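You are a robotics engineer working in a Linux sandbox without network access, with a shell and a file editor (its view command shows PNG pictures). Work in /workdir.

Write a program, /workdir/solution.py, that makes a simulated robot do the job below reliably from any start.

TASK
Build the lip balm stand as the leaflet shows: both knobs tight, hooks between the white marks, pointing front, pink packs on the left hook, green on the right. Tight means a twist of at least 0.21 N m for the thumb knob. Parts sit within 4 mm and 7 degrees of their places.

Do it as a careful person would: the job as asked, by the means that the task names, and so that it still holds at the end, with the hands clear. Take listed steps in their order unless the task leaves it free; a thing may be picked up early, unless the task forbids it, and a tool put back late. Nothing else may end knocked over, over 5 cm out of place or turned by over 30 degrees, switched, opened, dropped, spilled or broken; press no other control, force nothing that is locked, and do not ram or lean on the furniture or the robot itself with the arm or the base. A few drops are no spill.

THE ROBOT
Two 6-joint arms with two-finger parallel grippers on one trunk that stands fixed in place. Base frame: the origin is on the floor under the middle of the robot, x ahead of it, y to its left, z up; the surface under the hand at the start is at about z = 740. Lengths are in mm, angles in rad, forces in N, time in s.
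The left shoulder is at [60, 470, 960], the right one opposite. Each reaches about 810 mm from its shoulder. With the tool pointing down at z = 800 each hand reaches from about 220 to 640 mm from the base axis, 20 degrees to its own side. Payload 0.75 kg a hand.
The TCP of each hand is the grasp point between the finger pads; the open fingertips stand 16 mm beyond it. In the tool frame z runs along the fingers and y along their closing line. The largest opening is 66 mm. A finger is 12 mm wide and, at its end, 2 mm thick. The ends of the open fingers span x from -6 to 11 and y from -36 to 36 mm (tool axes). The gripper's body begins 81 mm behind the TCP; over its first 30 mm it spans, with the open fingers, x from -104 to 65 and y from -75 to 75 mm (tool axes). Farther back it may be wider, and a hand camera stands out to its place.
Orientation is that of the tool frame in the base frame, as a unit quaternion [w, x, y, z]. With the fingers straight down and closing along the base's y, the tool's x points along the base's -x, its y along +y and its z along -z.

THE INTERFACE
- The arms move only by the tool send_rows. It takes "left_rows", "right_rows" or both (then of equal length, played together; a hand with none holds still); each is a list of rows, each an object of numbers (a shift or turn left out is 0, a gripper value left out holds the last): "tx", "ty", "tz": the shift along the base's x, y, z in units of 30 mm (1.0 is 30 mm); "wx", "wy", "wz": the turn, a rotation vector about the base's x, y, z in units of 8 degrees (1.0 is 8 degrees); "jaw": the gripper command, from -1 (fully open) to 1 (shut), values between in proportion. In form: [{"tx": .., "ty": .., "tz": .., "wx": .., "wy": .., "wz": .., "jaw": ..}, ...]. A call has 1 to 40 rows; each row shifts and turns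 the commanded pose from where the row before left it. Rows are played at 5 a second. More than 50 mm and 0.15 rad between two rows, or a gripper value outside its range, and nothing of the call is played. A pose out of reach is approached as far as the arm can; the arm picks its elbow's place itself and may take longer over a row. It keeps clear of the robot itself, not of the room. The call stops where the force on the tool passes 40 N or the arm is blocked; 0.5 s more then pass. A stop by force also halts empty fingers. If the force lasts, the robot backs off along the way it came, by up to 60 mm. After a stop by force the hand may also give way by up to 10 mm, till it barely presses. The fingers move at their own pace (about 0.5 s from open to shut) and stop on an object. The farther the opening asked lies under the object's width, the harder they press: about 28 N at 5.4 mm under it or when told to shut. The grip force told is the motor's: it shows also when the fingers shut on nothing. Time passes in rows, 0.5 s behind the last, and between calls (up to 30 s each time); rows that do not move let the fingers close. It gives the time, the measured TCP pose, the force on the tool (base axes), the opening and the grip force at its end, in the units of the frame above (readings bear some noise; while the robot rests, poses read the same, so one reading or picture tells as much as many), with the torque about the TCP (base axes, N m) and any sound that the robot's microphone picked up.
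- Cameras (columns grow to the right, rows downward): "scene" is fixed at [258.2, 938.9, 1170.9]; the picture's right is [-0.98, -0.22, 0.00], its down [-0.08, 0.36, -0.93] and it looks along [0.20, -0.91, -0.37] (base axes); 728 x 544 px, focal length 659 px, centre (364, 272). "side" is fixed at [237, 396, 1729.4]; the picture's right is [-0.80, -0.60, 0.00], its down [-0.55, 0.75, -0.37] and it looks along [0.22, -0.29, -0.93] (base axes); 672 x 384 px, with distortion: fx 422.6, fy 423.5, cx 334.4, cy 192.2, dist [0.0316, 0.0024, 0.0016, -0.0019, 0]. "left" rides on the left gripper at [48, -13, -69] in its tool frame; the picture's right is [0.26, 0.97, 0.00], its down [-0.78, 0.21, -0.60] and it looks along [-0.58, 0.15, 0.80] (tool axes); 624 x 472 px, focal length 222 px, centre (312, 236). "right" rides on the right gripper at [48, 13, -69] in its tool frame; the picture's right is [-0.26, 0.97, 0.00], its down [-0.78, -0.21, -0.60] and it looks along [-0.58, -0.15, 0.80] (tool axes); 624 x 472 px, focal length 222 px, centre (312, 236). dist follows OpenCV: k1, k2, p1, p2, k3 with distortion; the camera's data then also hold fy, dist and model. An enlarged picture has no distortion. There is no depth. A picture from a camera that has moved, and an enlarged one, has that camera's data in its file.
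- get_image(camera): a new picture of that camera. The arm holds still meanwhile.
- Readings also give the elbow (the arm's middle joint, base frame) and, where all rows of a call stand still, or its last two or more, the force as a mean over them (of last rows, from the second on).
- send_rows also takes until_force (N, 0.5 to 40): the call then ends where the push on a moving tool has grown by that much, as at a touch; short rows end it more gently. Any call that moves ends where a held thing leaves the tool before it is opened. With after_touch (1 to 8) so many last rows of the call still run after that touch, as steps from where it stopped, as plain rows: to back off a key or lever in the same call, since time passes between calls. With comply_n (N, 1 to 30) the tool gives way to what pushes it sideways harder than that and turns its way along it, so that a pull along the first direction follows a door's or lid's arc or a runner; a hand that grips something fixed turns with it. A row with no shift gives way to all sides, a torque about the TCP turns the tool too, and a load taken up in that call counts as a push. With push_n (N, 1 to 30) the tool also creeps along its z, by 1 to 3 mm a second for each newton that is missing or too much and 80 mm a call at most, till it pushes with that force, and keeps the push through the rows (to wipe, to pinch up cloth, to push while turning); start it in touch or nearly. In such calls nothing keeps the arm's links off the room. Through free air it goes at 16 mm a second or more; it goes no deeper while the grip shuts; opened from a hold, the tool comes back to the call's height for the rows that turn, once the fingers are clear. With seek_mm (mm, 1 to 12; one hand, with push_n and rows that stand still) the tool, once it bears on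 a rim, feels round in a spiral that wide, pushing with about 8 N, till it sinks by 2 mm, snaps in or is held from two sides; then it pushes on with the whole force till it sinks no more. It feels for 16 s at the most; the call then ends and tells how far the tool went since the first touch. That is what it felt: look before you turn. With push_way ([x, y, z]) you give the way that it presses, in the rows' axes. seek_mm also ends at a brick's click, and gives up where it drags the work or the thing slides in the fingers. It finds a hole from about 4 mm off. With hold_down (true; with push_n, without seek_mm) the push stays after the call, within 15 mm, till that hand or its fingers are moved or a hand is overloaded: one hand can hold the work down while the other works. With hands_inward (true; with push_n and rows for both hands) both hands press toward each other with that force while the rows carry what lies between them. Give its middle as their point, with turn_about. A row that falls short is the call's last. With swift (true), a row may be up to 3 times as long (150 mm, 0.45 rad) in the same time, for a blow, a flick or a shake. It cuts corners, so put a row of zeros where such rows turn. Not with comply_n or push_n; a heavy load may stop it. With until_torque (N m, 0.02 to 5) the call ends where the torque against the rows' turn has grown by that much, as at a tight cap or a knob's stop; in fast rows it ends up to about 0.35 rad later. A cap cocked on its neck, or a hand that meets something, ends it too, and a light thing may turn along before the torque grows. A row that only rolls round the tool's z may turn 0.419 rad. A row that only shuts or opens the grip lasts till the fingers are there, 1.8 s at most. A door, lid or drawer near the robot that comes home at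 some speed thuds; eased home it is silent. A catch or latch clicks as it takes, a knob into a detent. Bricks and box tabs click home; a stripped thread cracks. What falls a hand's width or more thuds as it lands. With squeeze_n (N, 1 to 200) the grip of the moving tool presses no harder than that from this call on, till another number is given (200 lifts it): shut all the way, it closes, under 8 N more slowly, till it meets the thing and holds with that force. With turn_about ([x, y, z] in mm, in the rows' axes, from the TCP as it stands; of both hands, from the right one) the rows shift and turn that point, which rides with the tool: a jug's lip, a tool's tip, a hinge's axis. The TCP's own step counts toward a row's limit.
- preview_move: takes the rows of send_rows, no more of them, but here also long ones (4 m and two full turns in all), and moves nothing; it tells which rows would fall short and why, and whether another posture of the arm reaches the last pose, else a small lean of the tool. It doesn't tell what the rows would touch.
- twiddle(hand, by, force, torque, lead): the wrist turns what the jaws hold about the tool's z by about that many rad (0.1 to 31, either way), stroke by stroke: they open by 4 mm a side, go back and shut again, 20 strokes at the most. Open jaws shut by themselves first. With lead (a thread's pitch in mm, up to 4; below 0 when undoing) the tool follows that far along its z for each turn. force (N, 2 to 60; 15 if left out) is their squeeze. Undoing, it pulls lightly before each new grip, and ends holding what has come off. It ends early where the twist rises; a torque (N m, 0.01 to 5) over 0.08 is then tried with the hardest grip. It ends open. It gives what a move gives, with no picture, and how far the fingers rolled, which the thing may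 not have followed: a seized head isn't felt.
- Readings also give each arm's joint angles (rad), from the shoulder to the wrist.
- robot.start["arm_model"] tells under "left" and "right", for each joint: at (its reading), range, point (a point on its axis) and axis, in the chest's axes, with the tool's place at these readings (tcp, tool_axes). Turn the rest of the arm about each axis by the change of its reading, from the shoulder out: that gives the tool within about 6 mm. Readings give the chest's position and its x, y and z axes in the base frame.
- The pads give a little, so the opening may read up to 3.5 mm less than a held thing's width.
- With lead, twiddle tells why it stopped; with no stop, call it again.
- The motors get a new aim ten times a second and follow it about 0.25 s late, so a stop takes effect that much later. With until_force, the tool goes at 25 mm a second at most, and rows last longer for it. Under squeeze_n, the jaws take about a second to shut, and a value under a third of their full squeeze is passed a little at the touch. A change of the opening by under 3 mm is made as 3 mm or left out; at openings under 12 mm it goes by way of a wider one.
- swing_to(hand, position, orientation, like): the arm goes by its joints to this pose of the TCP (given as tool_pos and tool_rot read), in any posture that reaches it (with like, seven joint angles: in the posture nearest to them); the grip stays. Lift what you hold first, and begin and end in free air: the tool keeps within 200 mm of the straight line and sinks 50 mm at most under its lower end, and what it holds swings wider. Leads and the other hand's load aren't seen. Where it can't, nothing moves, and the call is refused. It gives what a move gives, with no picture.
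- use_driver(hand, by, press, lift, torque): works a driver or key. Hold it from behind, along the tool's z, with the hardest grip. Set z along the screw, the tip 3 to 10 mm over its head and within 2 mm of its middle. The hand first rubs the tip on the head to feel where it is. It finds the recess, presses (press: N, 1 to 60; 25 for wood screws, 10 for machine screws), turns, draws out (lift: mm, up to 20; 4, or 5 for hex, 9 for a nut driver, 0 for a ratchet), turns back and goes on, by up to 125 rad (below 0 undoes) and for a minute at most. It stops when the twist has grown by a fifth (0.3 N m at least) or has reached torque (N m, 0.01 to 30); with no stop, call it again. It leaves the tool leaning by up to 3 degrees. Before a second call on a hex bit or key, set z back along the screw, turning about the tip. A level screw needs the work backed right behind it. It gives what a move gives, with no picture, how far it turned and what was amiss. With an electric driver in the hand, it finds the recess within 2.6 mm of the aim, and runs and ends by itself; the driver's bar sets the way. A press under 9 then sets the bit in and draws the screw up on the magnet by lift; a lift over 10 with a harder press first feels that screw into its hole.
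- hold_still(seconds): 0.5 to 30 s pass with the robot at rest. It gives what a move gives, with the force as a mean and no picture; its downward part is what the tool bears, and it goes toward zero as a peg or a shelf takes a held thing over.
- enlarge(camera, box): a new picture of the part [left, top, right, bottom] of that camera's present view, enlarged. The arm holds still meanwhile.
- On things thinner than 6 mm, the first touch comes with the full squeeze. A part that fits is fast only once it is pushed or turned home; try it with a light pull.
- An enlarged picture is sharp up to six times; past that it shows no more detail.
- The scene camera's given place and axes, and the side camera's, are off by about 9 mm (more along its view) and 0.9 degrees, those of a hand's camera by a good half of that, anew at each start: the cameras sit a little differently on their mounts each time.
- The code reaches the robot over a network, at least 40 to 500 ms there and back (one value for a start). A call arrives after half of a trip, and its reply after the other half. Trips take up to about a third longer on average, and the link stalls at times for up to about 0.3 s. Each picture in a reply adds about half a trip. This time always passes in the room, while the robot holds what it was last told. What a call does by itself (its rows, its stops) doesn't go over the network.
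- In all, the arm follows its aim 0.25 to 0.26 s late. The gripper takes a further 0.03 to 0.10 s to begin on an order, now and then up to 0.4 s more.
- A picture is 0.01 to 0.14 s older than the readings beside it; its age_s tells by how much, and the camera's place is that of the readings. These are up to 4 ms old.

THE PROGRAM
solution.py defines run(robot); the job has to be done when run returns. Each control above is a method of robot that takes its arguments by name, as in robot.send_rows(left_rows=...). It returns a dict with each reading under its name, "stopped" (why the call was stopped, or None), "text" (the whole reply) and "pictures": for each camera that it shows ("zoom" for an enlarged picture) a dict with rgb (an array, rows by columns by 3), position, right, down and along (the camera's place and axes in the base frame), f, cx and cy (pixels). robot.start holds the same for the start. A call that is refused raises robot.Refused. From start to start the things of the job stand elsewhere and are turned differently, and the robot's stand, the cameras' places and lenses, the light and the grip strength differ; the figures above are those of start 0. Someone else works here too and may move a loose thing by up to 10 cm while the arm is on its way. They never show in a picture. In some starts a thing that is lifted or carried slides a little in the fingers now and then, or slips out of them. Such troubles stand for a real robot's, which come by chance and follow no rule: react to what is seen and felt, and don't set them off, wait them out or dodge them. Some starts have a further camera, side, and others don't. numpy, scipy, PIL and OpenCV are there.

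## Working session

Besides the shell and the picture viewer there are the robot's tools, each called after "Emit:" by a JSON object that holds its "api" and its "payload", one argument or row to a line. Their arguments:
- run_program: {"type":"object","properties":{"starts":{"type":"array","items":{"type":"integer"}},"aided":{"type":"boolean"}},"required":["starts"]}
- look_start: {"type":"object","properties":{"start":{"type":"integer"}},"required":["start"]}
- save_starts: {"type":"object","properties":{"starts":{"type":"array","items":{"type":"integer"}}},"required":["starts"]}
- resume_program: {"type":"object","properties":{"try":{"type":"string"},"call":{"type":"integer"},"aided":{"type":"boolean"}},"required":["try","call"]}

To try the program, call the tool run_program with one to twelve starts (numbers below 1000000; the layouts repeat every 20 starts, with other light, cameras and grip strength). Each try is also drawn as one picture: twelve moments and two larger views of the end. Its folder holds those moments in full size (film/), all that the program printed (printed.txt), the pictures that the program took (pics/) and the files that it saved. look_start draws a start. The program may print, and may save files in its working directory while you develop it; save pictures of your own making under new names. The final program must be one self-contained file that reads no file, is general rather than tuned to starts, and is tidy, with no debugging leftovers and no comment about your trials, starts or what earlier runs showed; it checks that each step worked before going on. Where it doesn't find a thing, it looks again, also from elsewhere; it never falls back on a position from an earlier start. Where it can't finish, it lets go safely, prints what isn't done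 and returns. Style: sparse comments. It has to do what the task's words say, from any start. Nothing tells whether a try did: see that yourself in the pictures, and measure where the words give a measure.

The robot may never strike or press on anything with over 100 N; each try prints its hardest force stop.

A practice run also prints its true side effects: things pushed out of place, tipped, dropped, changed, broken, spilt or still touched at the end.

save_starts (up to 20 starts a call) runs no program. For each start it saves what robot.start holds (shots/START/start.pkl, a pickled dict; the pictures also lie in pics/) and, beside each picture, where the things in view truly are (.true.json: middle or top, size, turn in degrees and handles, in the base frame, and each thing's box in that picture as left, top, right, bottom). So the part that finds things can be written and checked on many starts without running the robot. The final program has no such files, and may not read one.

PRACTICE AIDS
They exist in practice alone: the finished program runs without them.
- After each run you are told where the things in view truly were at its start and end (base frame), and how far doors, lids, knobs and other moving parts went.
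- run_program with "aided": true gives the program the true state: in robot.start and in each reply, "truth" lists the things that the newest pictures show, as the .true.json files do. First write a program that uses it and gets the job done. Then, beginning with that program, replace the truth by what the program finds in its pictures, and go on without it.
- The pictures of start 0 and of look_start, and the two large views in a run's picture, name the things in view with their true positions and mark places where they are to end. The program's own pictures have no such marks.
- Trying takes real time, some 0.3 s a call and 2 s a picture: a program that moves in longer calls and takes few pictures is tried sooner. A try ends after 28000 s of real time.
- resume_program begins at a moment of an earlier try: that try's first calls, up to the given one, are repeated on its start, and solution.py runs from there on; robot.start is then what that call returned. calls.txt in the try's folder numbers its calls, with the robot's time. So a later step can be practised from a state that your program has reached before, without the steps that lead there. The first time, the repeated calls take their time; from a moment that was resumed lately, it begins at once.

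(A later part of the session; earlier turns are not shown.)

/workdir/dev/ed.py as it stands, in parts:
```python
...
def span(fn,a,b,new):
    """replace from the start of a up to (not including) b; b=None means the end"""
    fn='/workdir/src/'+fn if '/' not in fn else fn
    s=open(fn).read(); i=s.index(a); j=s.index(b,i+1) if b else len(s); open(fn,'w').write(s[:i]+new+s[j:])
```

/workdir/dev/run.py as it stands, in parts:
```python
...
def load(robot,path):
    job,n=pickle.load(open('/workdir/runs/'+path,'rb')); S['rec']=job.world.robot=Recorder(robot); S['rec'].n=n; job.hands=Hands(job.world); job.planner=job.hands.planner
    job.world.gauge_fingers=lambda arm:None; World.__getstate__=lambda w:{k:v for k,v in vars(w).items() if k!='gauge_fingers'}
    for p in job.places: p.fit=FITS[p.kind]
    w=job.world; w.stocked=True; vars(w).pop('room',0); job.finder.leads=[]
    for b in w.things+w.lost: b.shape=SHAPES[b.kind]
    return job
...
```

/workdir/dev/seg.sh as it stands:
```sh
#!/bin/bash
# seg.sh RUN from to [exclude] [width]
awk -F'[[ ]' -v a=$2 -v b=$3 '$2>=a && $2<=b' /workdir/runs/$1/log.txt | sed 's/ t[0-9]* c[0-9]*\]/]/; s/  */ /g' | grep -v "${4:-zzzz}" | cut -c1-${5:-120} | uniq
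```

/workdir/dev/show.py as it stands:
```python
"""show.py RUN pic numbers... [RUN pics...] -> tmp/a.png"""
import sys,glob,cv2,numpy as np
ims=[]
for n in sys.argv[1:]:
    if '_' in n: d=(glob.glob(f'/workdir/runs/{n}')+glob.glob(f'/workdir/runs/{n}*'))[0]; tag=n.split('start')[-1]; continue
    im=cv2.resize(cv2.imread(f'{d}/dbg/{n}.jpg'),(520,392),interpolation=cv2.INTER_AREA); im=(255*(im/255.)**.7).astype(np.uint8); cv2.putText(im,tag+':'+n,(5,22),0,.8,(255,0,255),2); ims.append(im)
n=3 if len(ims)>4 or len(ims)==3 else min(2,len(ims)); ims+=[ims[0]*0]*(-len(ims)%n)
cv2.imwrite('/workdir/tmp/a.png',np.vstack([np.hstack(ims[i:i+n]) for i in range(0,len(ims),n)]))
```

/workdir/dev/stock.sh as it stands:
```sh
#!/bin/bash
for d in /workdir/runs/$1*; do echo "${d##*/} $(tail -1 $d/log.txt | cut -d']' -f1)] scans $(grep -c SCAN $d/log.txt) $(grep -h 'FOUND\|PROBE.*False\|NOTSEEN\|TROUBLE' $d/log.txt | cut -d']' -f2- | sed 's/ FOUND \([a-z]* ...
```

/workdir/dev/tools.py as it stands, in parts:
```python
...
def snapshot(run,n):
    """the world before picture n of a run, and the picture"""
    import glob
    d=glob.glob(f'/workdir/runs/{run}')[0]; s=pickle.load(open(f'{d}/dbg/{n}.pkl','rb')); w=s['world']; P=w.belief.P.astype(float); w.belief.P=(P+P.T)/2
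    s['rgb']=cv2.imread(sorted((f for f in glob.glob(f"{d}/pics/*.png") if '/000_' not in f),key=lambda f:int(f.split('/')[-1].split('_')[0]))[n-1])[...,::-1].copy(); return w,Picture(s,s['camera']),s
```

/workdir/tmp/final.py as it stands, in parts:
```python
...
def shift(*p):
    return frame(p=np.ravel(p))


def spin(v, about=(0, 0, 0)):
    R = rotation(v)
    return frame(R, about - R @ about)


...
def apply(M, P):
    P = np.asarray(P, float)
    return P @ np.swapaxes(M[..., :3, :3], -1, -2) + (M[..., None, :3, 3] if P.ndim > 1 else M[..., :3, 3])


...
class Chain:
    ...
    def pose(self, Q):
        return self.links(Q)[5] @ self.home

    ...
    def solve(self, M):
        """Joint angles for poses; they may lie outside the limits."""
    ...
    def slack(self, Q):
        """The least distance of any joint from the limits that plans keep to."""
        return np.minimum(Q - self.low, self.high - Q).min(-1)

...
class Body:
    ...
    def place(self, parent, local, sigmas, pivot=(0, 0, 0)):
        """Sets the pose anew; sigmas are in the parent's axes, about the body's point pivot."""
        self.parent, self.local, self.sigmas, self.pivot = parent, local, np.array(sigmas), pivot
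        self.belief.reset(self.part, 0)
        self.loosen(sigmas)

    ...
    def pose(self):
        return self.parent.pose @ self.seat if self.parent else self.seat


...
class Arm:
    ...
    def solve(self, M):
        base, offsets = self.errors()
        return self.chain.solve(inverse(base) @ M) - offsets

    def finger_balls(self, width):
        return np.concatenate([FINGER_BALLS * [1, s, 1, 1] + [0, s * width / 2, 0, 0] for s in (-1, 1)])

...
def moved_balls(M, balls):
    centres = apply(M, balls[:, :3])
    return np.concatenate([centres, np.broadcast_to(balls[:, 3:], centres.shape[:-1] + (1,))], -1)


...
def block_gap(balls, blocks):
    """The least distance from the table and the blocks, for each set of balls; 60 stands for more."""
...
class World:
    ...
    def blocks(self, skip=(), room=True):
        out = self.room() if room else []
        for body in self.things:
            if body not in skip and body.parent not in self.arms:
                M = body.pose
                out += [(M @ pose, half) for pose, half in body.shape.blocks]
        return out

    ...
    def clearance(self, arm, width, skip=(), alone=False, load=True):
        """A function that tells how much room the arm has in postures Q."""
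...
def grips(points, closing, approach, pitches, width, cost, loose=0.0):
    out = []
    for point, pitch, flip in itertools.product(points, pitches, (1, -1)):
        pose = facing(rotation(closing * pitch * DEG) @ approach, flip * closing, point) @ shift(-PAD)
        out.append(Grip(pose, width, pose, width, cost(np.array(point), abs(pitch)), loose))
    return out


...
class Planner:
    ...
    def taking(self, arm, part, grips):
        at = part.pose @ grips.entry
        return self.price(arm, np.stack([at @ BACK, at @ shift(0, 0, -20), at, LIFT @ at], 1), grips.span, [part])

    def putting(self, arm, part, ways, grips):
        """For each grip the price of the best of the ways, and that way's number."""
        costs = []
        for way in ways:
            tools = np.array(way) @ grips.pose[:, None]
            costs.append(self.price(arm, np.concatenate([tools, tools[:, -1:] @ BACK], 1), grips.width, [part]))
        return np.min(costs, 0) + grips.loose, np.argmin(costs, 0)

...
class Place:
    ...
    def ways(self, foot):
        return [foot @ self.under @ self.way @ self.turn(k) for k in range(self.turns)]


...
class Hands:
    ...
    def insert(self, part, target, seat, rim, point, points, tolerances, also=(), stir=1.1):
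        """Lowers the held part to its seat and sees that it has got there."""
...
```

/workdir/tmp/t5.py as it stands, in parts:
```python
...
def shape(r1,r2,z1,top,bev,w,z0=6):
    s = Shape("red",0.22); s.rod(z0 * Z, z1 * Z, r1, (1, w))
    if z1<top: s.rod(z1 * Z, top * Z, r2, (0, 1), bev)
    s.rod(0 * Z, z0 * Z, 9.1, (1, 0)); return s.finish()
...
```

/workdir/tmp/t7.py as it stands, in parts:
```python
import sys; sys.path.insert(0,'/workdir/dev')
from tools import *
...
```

```bash
cd /workdir; dev/stock.sh 030 | cut -c1-330; for s in 1 11 10; do echo == $s; grep -h "PLACE\|DRAG\|^\[[^]]*\] plan" runs/030_start$s/log.txt | head -6 | cut -c1-200; done; echo == 4; dev/seg.sh 030_start4 88 125 "pic[0-9]" 150 | head -40
```

```text
030_start1 [43 t76 c33] scans 3 block[-13 10 -0] rackNone foot[-5 4 0 ] knob[-10 2 0] knob[-10 2 0] bar[-5 1 0] post[-7 5 -0 ] post[-4 2 -0 ]  TROUBLE no way to handle the post | fetch < mount < advance  TROUBLE no way to handle the post | fetch < mount < advance  TROUBLE no way to handle the post | fetch < mount < advance  TROU
030_start10 [176 t331 c34] scans 13 foot[-16 8 -0 ] block[-9 11 0] bar[-14 3 0] knob[4 5 0] knob[1 5 0] rack[3 1 21] post[-0 -3 -0] post[1 -1 -3]  TROUBLE no way to handle the post | fetch < mount < advance  TROUBLE no way to handle the post | fetch < mount < advance  TROUBLE no way to handle the post | fetch < mount < advance  
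030_start11 [64 t121 c36] scans 13 block[-11 8 -0] rackNone foot[2 6 -0 ] knob[3 9 0] knob[4 9 0] bar[3 7 0] post[4 9 -0 ]  NOTSEEN rack pic 31  NOTSEEN rack pic 32  NOTSEEN rack pic 33  NOTSEEN rack pic 35  NOTSEEN rack pic 36  NOTSEEN rack pic 38  NOTSEEN rack pic 39 post[7 7 -10 ]  TROUBLE no way to handle the post | fetch < 
030_start14 [871 t1203 c96] scans 12 foot[-7 -9 0 ] bar[-8 -7 0 ] rackNone knob[-1 -1 0] knob[-3 -1 0] block[-7 -3 -0] post[-2 -3 0 ] post[-2 -2 -0] 
030_start2 [787 t1274 c295] scans 162 block[-29 -11 -0] foot[-7 -7 0 ] knob[-9 -5 0] knob[-8 -3 0] bar[-7 -6 0] rack[-7 -4 21] post[-5 -4 -0] post[-5 -5 -0]  NOTSEEN block pic 18  NOTSEEN hook pic 24  NOTSEEN hook pic 27  NOTSEEN hook pic 28  PROBE hook on block False  NOTSEEN hook pic 29  NOTSEEN pink pic 31  NOTSEEN pink pic 3
030_start4 [193 t307 c34] scans 7 block[5 -0 -0] foot[0 5 0 ] knob[-1 4 0] rackNone post[0 7 -0 ] knob[-4 3 0] bar[-1 3 0] post[-7 5 -0]  TROUBLE the post wasn't caught | grasp < fetch < mount < advance  TROUBLE the post wasn't caught | grasp < fetch < mount < advance  TROUBLE the post wasn't caught | grasp < fetch < mount < adv
030_start7 [1022 t1562 c89] scans 7 block[3 -1 -0 ] foot[4 5 0 ] knob[3 8 0] knob[4 7 0] bar[4 5 0] rack[-2 7 21] post[-4 3 -0 ] post[-5 3 -0 ]  NOTSEEN hook pic 161 
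030_start9 [929 t1702 c109] scans 13 block[-4 -4 -0 ] foot[0 -7 -0 ] knob[-1 -6 0] bar[1 -7 0] knob[7 -4 0] rackNone post[7 -8 -0 ] post[4 -7 -2]  TROUBLE the green pack wasn't caught | grasp < fetch < mount < advance  TROUBLE the green pack wasn't caught | grasp < fetch < mount < advance  NOTSEEN green pic 214  NOTSEEN green pi
== 1
[41 t48 c13] DRAG [513.8 164.3 740. ] 9.1 None
[41 t48 c14] PLACE left post 40
[41 t48 c14] DRAG [513.8 164.3 740. ] 9.1 None
[41 t48 c15] plan post None
[41 t48 c16] DRAG [513.8 164.3 740. ] 9.1 None
[41 t48 c17] PLACE left post 40
== 11
[62 t95 c21] DRAG [567.2 197.2 740.1] -18.7 None
[62 t95 c22] PLACE left post 40
[62 t95 c22] DRAG [567.2 197.2 740.1] -18.7 None
[62 t95 c23] plan post None
[62 t95 c23] DRAG [567.2 197.2 740.1] -18.7 None
[62 t95 c24] PLACE left post 40
== 10
[61 t94 c22] PLACE right post 3.4
[61 t94 c22] plan post 3.4 left at[  0.   0. 125.] z[ 0.  -1.   0.3] y[1. 0. 0.]
[71 t115 c22] plan post 1.1 left at[  0.  -1. 124.] z[-0.  -1.   0.3] y[ 1. -0.  0.]
[87 t148 c25] PLACE left post 40
[87 t148 c25] DRAG [576.2  17.4 740.1] 90.9 ('left', array([98., 30., 62.]), array([-0.8,  0. , -0.6]), '[538.9  10.  740.1] 114.7')
[107 t188 c25] DRAGGED [535.5  16.  740.2] 112.2
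== 4
[88] travel left [508. 393. 804.] err [-1.2 -1.3 1.0 | -0.5 0.0 0.2]
[89] survey post sigma [0.7 0.3 0.6 | 0.2 0.2 0.2] abs[-7.2 5.1 -0.1]
[91] settle left [-0.6 0.3 0.1 | 0.1 0.0 0.1]
[92] survey post sigma [0.8 0.7 0.6 | 0.2 0.2 0.3] abs[-6.6 5.2 -0.1]
[96] settle left [-0.1 -0.1 0.5 | 0.0 0.1 0.0]
[97] settle left [0.2 0.4 0.9 | 0.2 -0.1 -0.1]
[98] grip left 0 -> 18.6
[98] TROUBLE the post wasn't caught | grasp < fetch < mount < advance
[99] grip left 26.6 -> 26.6
[100] PLACE right post 5.7
[100] plan post 5.7 left at[ 0. 5. 100.] z[ 0.4 -0.9 -0.3] y[0.9 0.4 0. ]
[101] travel left [491. 394. 802.] err [0.3 0.2 0.8 | -0.4 0.0 -0.4]
[102] survey post sigma [0.6 0.4 0.6 | 0.2 0.2 0.2] abs[-5.9 5.8 -0.1]
[106] settle left [2.0 -0.7 0.2 | -0.3 -0.5 -0.1]
[107] survey post sigma [0.7 0.7 0.6 | 0.2 0.2 0.3] abs[-6.9 4.9 -0.1]
[111] settle left [0.4 0.2 0.1 | 0.1 -0.0 -0.0]
[113] settle left [0.1 -1.3 0.6 | 0.1 -0.3 0.3]
[114] grip left 0 -> 18.5
[114] TROUBLE the post wasn't caught | grasp < fetch < mount < advance
[115] grip left 26.5 -> 26.4
[116] PLACE right post 7.0
[116] plan post 7.0 left at[ 0. 5. 125.] z[ 0.4 -0.9 -0.3] y[-0.9 -0.4 0. ]
[117] travel left [508. 395. 803.] err [-1.1 1.0 0.2 | 0.2 0.3 0.0]
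[118] survey post sigma [0.8 0.3 0.6 | 0.2 0.2 0.2] abs[-6. 4.9 -0.1]
[119] settle left [-0.1 0.5 -0.3 | 0.0 0.3 -0.0]
[120] survey post sigma [0.7 0.6 0.6 | 0.2 0.2 0.3] abs[-6. 5.1 -0.1]
[122] settle left [-0.3 0.5 -0.3 | 0.1 0.0 0.1]
[124] settle left [-0.1 0.8 0.5 | 0.1 0.0 -0.1]
[125] grip left 0 -> 18.5
[125] TROUBLE the post wasn't caught | grasp < fetch < mount < advance
```

```bash
cd /workdir; export OMP_NUM_THREADS=1; cat > tmp/t8.py <<'EOF'
import sys; sys.path.insert(0,'/workdir/dev')
from tools import *
job,n=pickle.load(open('/workdir/runs/'+sys.argv[1],'rb')); w=job.world; P=Planner(w)
g=P.grips['post']
for b in w.all('rack','foot','post'): print(b.kind,apply(b.pose,b.shape.middle).round(),b.pose[:3,0].round(2),b.pose[:3,2].round(2))
for pl in job.steps[0]:
    for arm in w.arms:
        c=P.putting(arm,None,pl.ways(job.base.part.pose),g)[0]; 
        print(pl.name,arm.hand,np.isfinite(c).sum(),c.min().round(1))
for part in w.all('post'):
    for arm in w.arms:
        c=P.taking(arm,part,g); print('take',arm.hand,np.isfinite(c).sum(),c.min().round(1))
EOF
for s in 1 11 10; do python3 tmp/t8.py 030_start$s/ck_0.pkl; done; grep -h "rack" runs/030_start1/log.txt runs/030_start11/log.txt | head -20 | cut -c1-130
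```

```text
rack [494. -58. 807.] [-0.94 -0.33  0.  ] [-0.  0.  1.]
foot [514. 164. 764.] [0.99 0.16 0.  ] [-0.  0.  1.]
post [521. 310. 748.] [-0.07  1.    0.  ] [ 1.    0.07 -0.  ]
post [508. 412. 748.] [-0.17  0.98  0.  ] [ 0.98  0.17 -0.  ]
left post left 0 inf
left post right 0 inf
right post left 0 inf
right post right 0 inf
take left 0 inf
take right 0 inf
take left 0 inf
take right 0 inf
rack [477. -88. 806.] [-0.98 -0.19  0.  ] [ 0. -0.  1.]
foot [567. 197. 764.] [ 0.95 -0.32  0.  ] [-0.  0.  1.]
post [554. 352. 748.] [-0.07  1.    0.  ] [ 1.    0.07 -0.  ]
post [573. 445. 738.] [-0.18  0.98 -0.03] [0.98 0.18 0.01]
left post left 0 inf
left post right 0 inf
right post left 0 inf
right post right 0 inf
take left 0 inf
take right 0 inf
take left 0 inf
take right 0 inf
foot [576.  17. 764.] [-0.01  1.    0.  ] [-0. -0.  1.]
rack [522. 339. 807.] [ 1.   -0.01  0.  ] [-0.  0.  1.]
post [568. 173. 748.] [-0.03  1.    0.  ] [ 1.    0.03 -0.  ]
post [571. 264. 745.] [-0.15  0.99 -0.  ] [0.99 0.15 0.01]
left post left 0 inf
left post right 544 0.4
right post left 584 0.4
right post right 0 inf
take left 68 1.1
take right 0 inf
take left 0 inf
take right 0 inf
[8 t8 c1] SCAN [ 450. -130.  740.] ['foot', 'block', 'knob', 'knob', 'bar', 'rack', 'post', 'post']
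[12 t10 c4]    rate pic5 rack q0.48 [399. -85. 806.] [-0.  0.  1.] [ 0.9  0.4 -0. ]
[12 t10 c4]    rate pic5 rack q0.36 [ 378. -186.  807.] [-0.  0.  1.] [-0.4  0.9 -0. ]
[12 t10 c4]    rate pic5 rack q0.54 [481. -50. 807.] [-0.  0.  1.] [0.9 0.4 0. ]
[13 t10 c4]    rate pic8 rack q0.54 [480. -50. 807.] [-0.  0.  1.] [0.9 0.4 0. ]
[13 t10 c4]    rate pic8 rack q0.55 [480. -50. 807.] [-0.  0.  1.] [0.9 0.4 0. ]
[13 t10 c4]    rate pic8 rack q0.57 [480. -50. 807.] [ 0. -0.  1.] [-0.9 -0.4  0. ]
[13 t10 c4]    rate pic8 rack q0.57 [480. -50. 806.] [-0.  0.  1.] [-0.9 -0.4  0. ]
[13 t10 c4] FOUND rack [480.3 -50.2 740. ] -156.7 None
[15 t17 c4]   pic9 left x1.4 rack q0.59 n49 z0.4 d[-0.4 -0.2 -0.2 | 0.3 -0.2 0.1]
[15 t17 c4]   pic9 left x1.4 rack q0.00 n50 z0.0 d[0.0 0.0 0.0 | 0.0 0.0 0.0]
[8 t8 c1] SCAN [ 450. -130.  740.] ['foot', 'block', 'knob', 'knob', 'bar', 'rack', 'post', 'post']
[13 t10 c4]    rate pic5 rack q0.47 [437. -94. 806.] [ 0. -0.  1.] [-1.  -0.2 -0. ]
[13 t10 c4]    rate pic5 rack q0.59 [469. -87. 806.] [ 0. -0.  1.] [-1.  -0.2  0. ]
[14 t10 c4]    rate pic9 rack q0.59 [468. -87. 806.] [ 0. -0.  1.] [-1.  -0.2  0. ]
[14 t10 c4]    rate pic9 rack q0.49 [437. -94. 806.] [ 0. -0.  1.] [-1.  -0.2 -0. ]
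[14 t10 c4]    rate pic9 rack q0.58 [478. -85. 806.] [ 0. -0.  1.] [-1.  -0.2  0. ]
[14 t10 c4]    rate pic9 rack q0.54 [468. -87. 806.] [-0.  0.  1.] [1.  0.2 0. ]
[14 t10 c4]    rate pic9 rack q0.60 [468. -87. 806.] [ 0. -0.  1.] [-1.  -0.2  0. ]
[14 t10 c4] FOUND rack [468.2 -86.7 740. ] -167.5 None
```

```bash
cd /workdir; grep -h "block" runs/030_start2/log.txt | head -24 | cut -c1-130; python3 dev/show.py 030_start2 5 6 7 18
```

```text
[8 t7 c1] SCAN [ 450. -130.  740.] ['foot', 'block', 'knob', 'knob', 'bar', 'rack', 'post', 'post']
[11 t10 c2]    rate pic5 block q0.60 [468. -60. 768.] [-0.  0.  1.] [-0.1 -1.   0. ]
[11 t10 c2]    rate pic5 block q0.50 [525. -59. 768.] [-0.  0.  1.] [ 0.1  1.  -0. ]
[11 t10 c2]    rate pic5 block q0.67 [461. -53. 768.] [-0.  0.  1.] [ 0.1  1.  -0. ]
[11 t10 c2]    rate pic5 block q0.46 [557. -66. 768.] [-0.  0.  1.] [-0.1 -1.   0. ]
[11 t10 c2]    rate pic5 block q0.61 [465. -65. 768.] [-0. -0.  1.] [-0.1 -1.  -0. ]
[11 t10 c2]    rate pic5 block q0.52 [409. -50. 768.] [-0.  0.  1.] [-0.1 -1.   0. ]
[12 t10 c2]    rate pic7 block q0.69 [453. -55. 768.] [-0.  0.  1.] [ 0.1  1.  -0. ]
[12 t10 c2]    rate pic7 block q0.70 [457. -55. 768.] [-0.  0.  1.] [-0.1 -1.   0. ]
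[12 t10 c2]    rate pic7 block q0.70 [457. -55. 768.] [-0.  0.  1.] [-0.1 -1.   0. ]
[12 t10 c2]    rate pic7 block q0.69 [457. -55. 768.] [-0.  0.  1.] [-0.1 -1.   0. ]
[12 t10 c2]    rate pic7 block q0.69 [453. -55. 768.] [-0. -0.  1.] [0.1 1.  0. ]
[13 t10 c2]    rate pic8 block q0.49 [408. -48. 768.] [-0.  0.  1.] [-0.1 -1.   0. ]
[13 t10 c2]    rate pic8 block q0.48 [412. -48. 768.] [-0.  0.  1.] [-0.1 -1.   0. ]
[13 t10 c2]    rate pic8 block q0.65 [438. -42. 768.] [0. 0. 1.] [ 0.1  1.  -0. ]
[13 t10 c3]    rate pic8 block q0.61 [441. -69. 768.] [-0. -0.  1.] [0.1 1.  0. ]
[13 t10 c3] FOUND block [440.8 -68.5 740. ] 84.8 [-29.2 -11.5  -0.1]
[15 t16 c4]   pic9 left x1.4 block q0.78 n107 z2.4 d[0.4 2.0 1.0 | -1.9 -5.4 5.2]
[26 t30 c9]   pic18 left x2.0 block q0.27 n286 z2.1 d[-1.9 1.2 2.1 | -0.3 -0.1 0.1]
[26 t30 c10]   pic18 left x2.0 block q0.42 n284 z2.0 d[-11.0 9.6 13.1 | -0.1 0.0 0.3]
[26 t30 c10]   pic18 left x2.0 block q0.40 n285 z2.1 d[-10.8 8.9 13.5 | -0.7 -0.1 0.1]
[26 t30 c10]   NOTSEEN block pic 18
[28 t33 c10]   pic19 right x1.9 block q0.32 n255 z1.7 d[-0.2 0.6 2.0 | -0.3 -0.3 -0.4]
[28 t33 c10]   pic19 right x1.9 block q0.58 n257 z3.2 d[3.8 0.7 4.2 | 0.8 -3.2 -1.8]
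```

View /workdir/tmp/a.png

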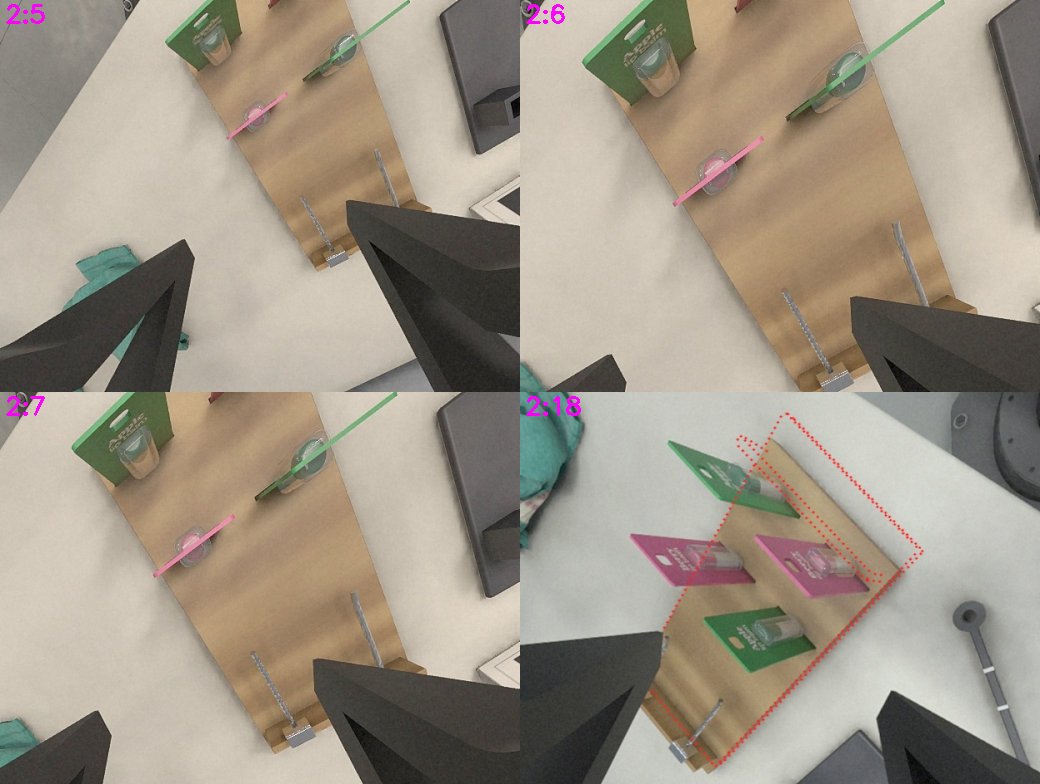

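```bash
cd /workdir; export OMP_NUM_THREADS=1; cat > tmp/t9.py <<'EOF'
import sys; sys.path.insert(0,'/workdir/dev')
from tools import *
job,n=pickle.load(open('/workdir/runs/'+sys.argv[1],'rb')); w=job.world; P=Planner(w)
g=P.grips['post']; part=w.all('post')[1]; arm=w.arms[0]
M=part.pose; a=np.arctan2(M[1,2],M[0,2]); part.place(None,shift(*apply(M,part.shape.middle)[:2],740)@spin(Z*(a+np.pi/2))@RESTS['post'][0],LYING); print(part.pose.round(2))
at=part.pose@g.entry; k=np.flatnonzero(at[:,2,2]<-0.3); blocks=w.blocks([part]); body=w.clearance(arm,None,[part],alone=True,load=False)
rows=[]
for j in k:
    tools=np.stack([at[j]@BACK,at[j]@shift(0,0,-20),at[j],LIFT@at[j]]); Q=arm.solve(tools)
    f=block_gap(moved_balls(tools,arm.finger_balls(g.span[j]+6)),blocks).min(); r=body(Q).min(); s=arm.chain.slack(Q).min()
    rows.append((min(f,r,s*30),f,r,s,*apply(g.pose[j],PAD),*at[j][:3,2]))
for r in sorted(rows,reverse=True)[:10]: print(np.round(r,2))
EOF
python3 tmp/t9.py 030_start10/ck_0.pkl; python3 - <<'EOF'
import json,glob,numpy as np
for s in range(20):
    T={}
    for f in glob.glob(f'/workdir/shots/{s}/pics/*.true.json'):
        d=json.load(open(f)); d=d if isinstance(d,list) else d.get('things',d)
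        for t in d: T[(t['name'],tuple(np.round(t.get('centre',t.get('middle',[0,0,0])))))]=t
    posts=[k[1] for k in T if 'post' in k[0]]; pumps=[k[1] for k in T if 'lotion pump' in k[0]]
    if pumps and posts: print(s,int(pumps[0][1]+6-max(p[1] for p in posts)),end=' | ')
EOF
```

```text
[[ -0.15  -0.     0.99 460.71]
 [  0.99  -0.     0.15 246.42]
 [  0.     1.     0.   748.  ]
 [  0.     0.     0.     1.  ]]
[ 1.86  1.86 20.1   0.17  0.    5.03 45.   -0.06  0.4  -0.91]
[ 1.86  1.86 18.97  0.15  0.    5.03 45.   -0.06  0.4  -0.91]
[ 1.81  1.86 14.02  0.06  0.    5.03 75.   -0.06  0.4  -0.91]
[ 1.7   1.7   8.35  0.38  0.    2.93 45.    0.22  0.27 -0.94]
[ 1.58  1.58  8.45  0.37  0.    2.93 45.    0.22  0.27 -0.94]
[  1.21   2.55   1.21   0.07   0.     2.93 100.    -0.04   0.24  -0.97]
[ 1.18  1.18  5.3   0.43  0.    2.93 45.    0.46  0.28 -0.84]
[ 1.16  1.18  1.16  0.38  0.    2.93 75.    0.46  0.28 -0.84]
[ 1.06  1.06 26.19  0.29  0.    5.03 45.    0.2   0.43 -0.88]
[ 1.06  1.06 19.39  0.23  0.    5.03 75.    0.2   0.43 -0.88]
0 88 | 1 80 | 2 109 | 3 86 | 5 90 | 6 87 | 7 100 | 8 87 | 9 124 | 10 75 | 11 102 | 12 87 | 13 77 | 14 94 | 15 110 | 16 124 | 17 90 | 18 89 | 19 80 | 
```

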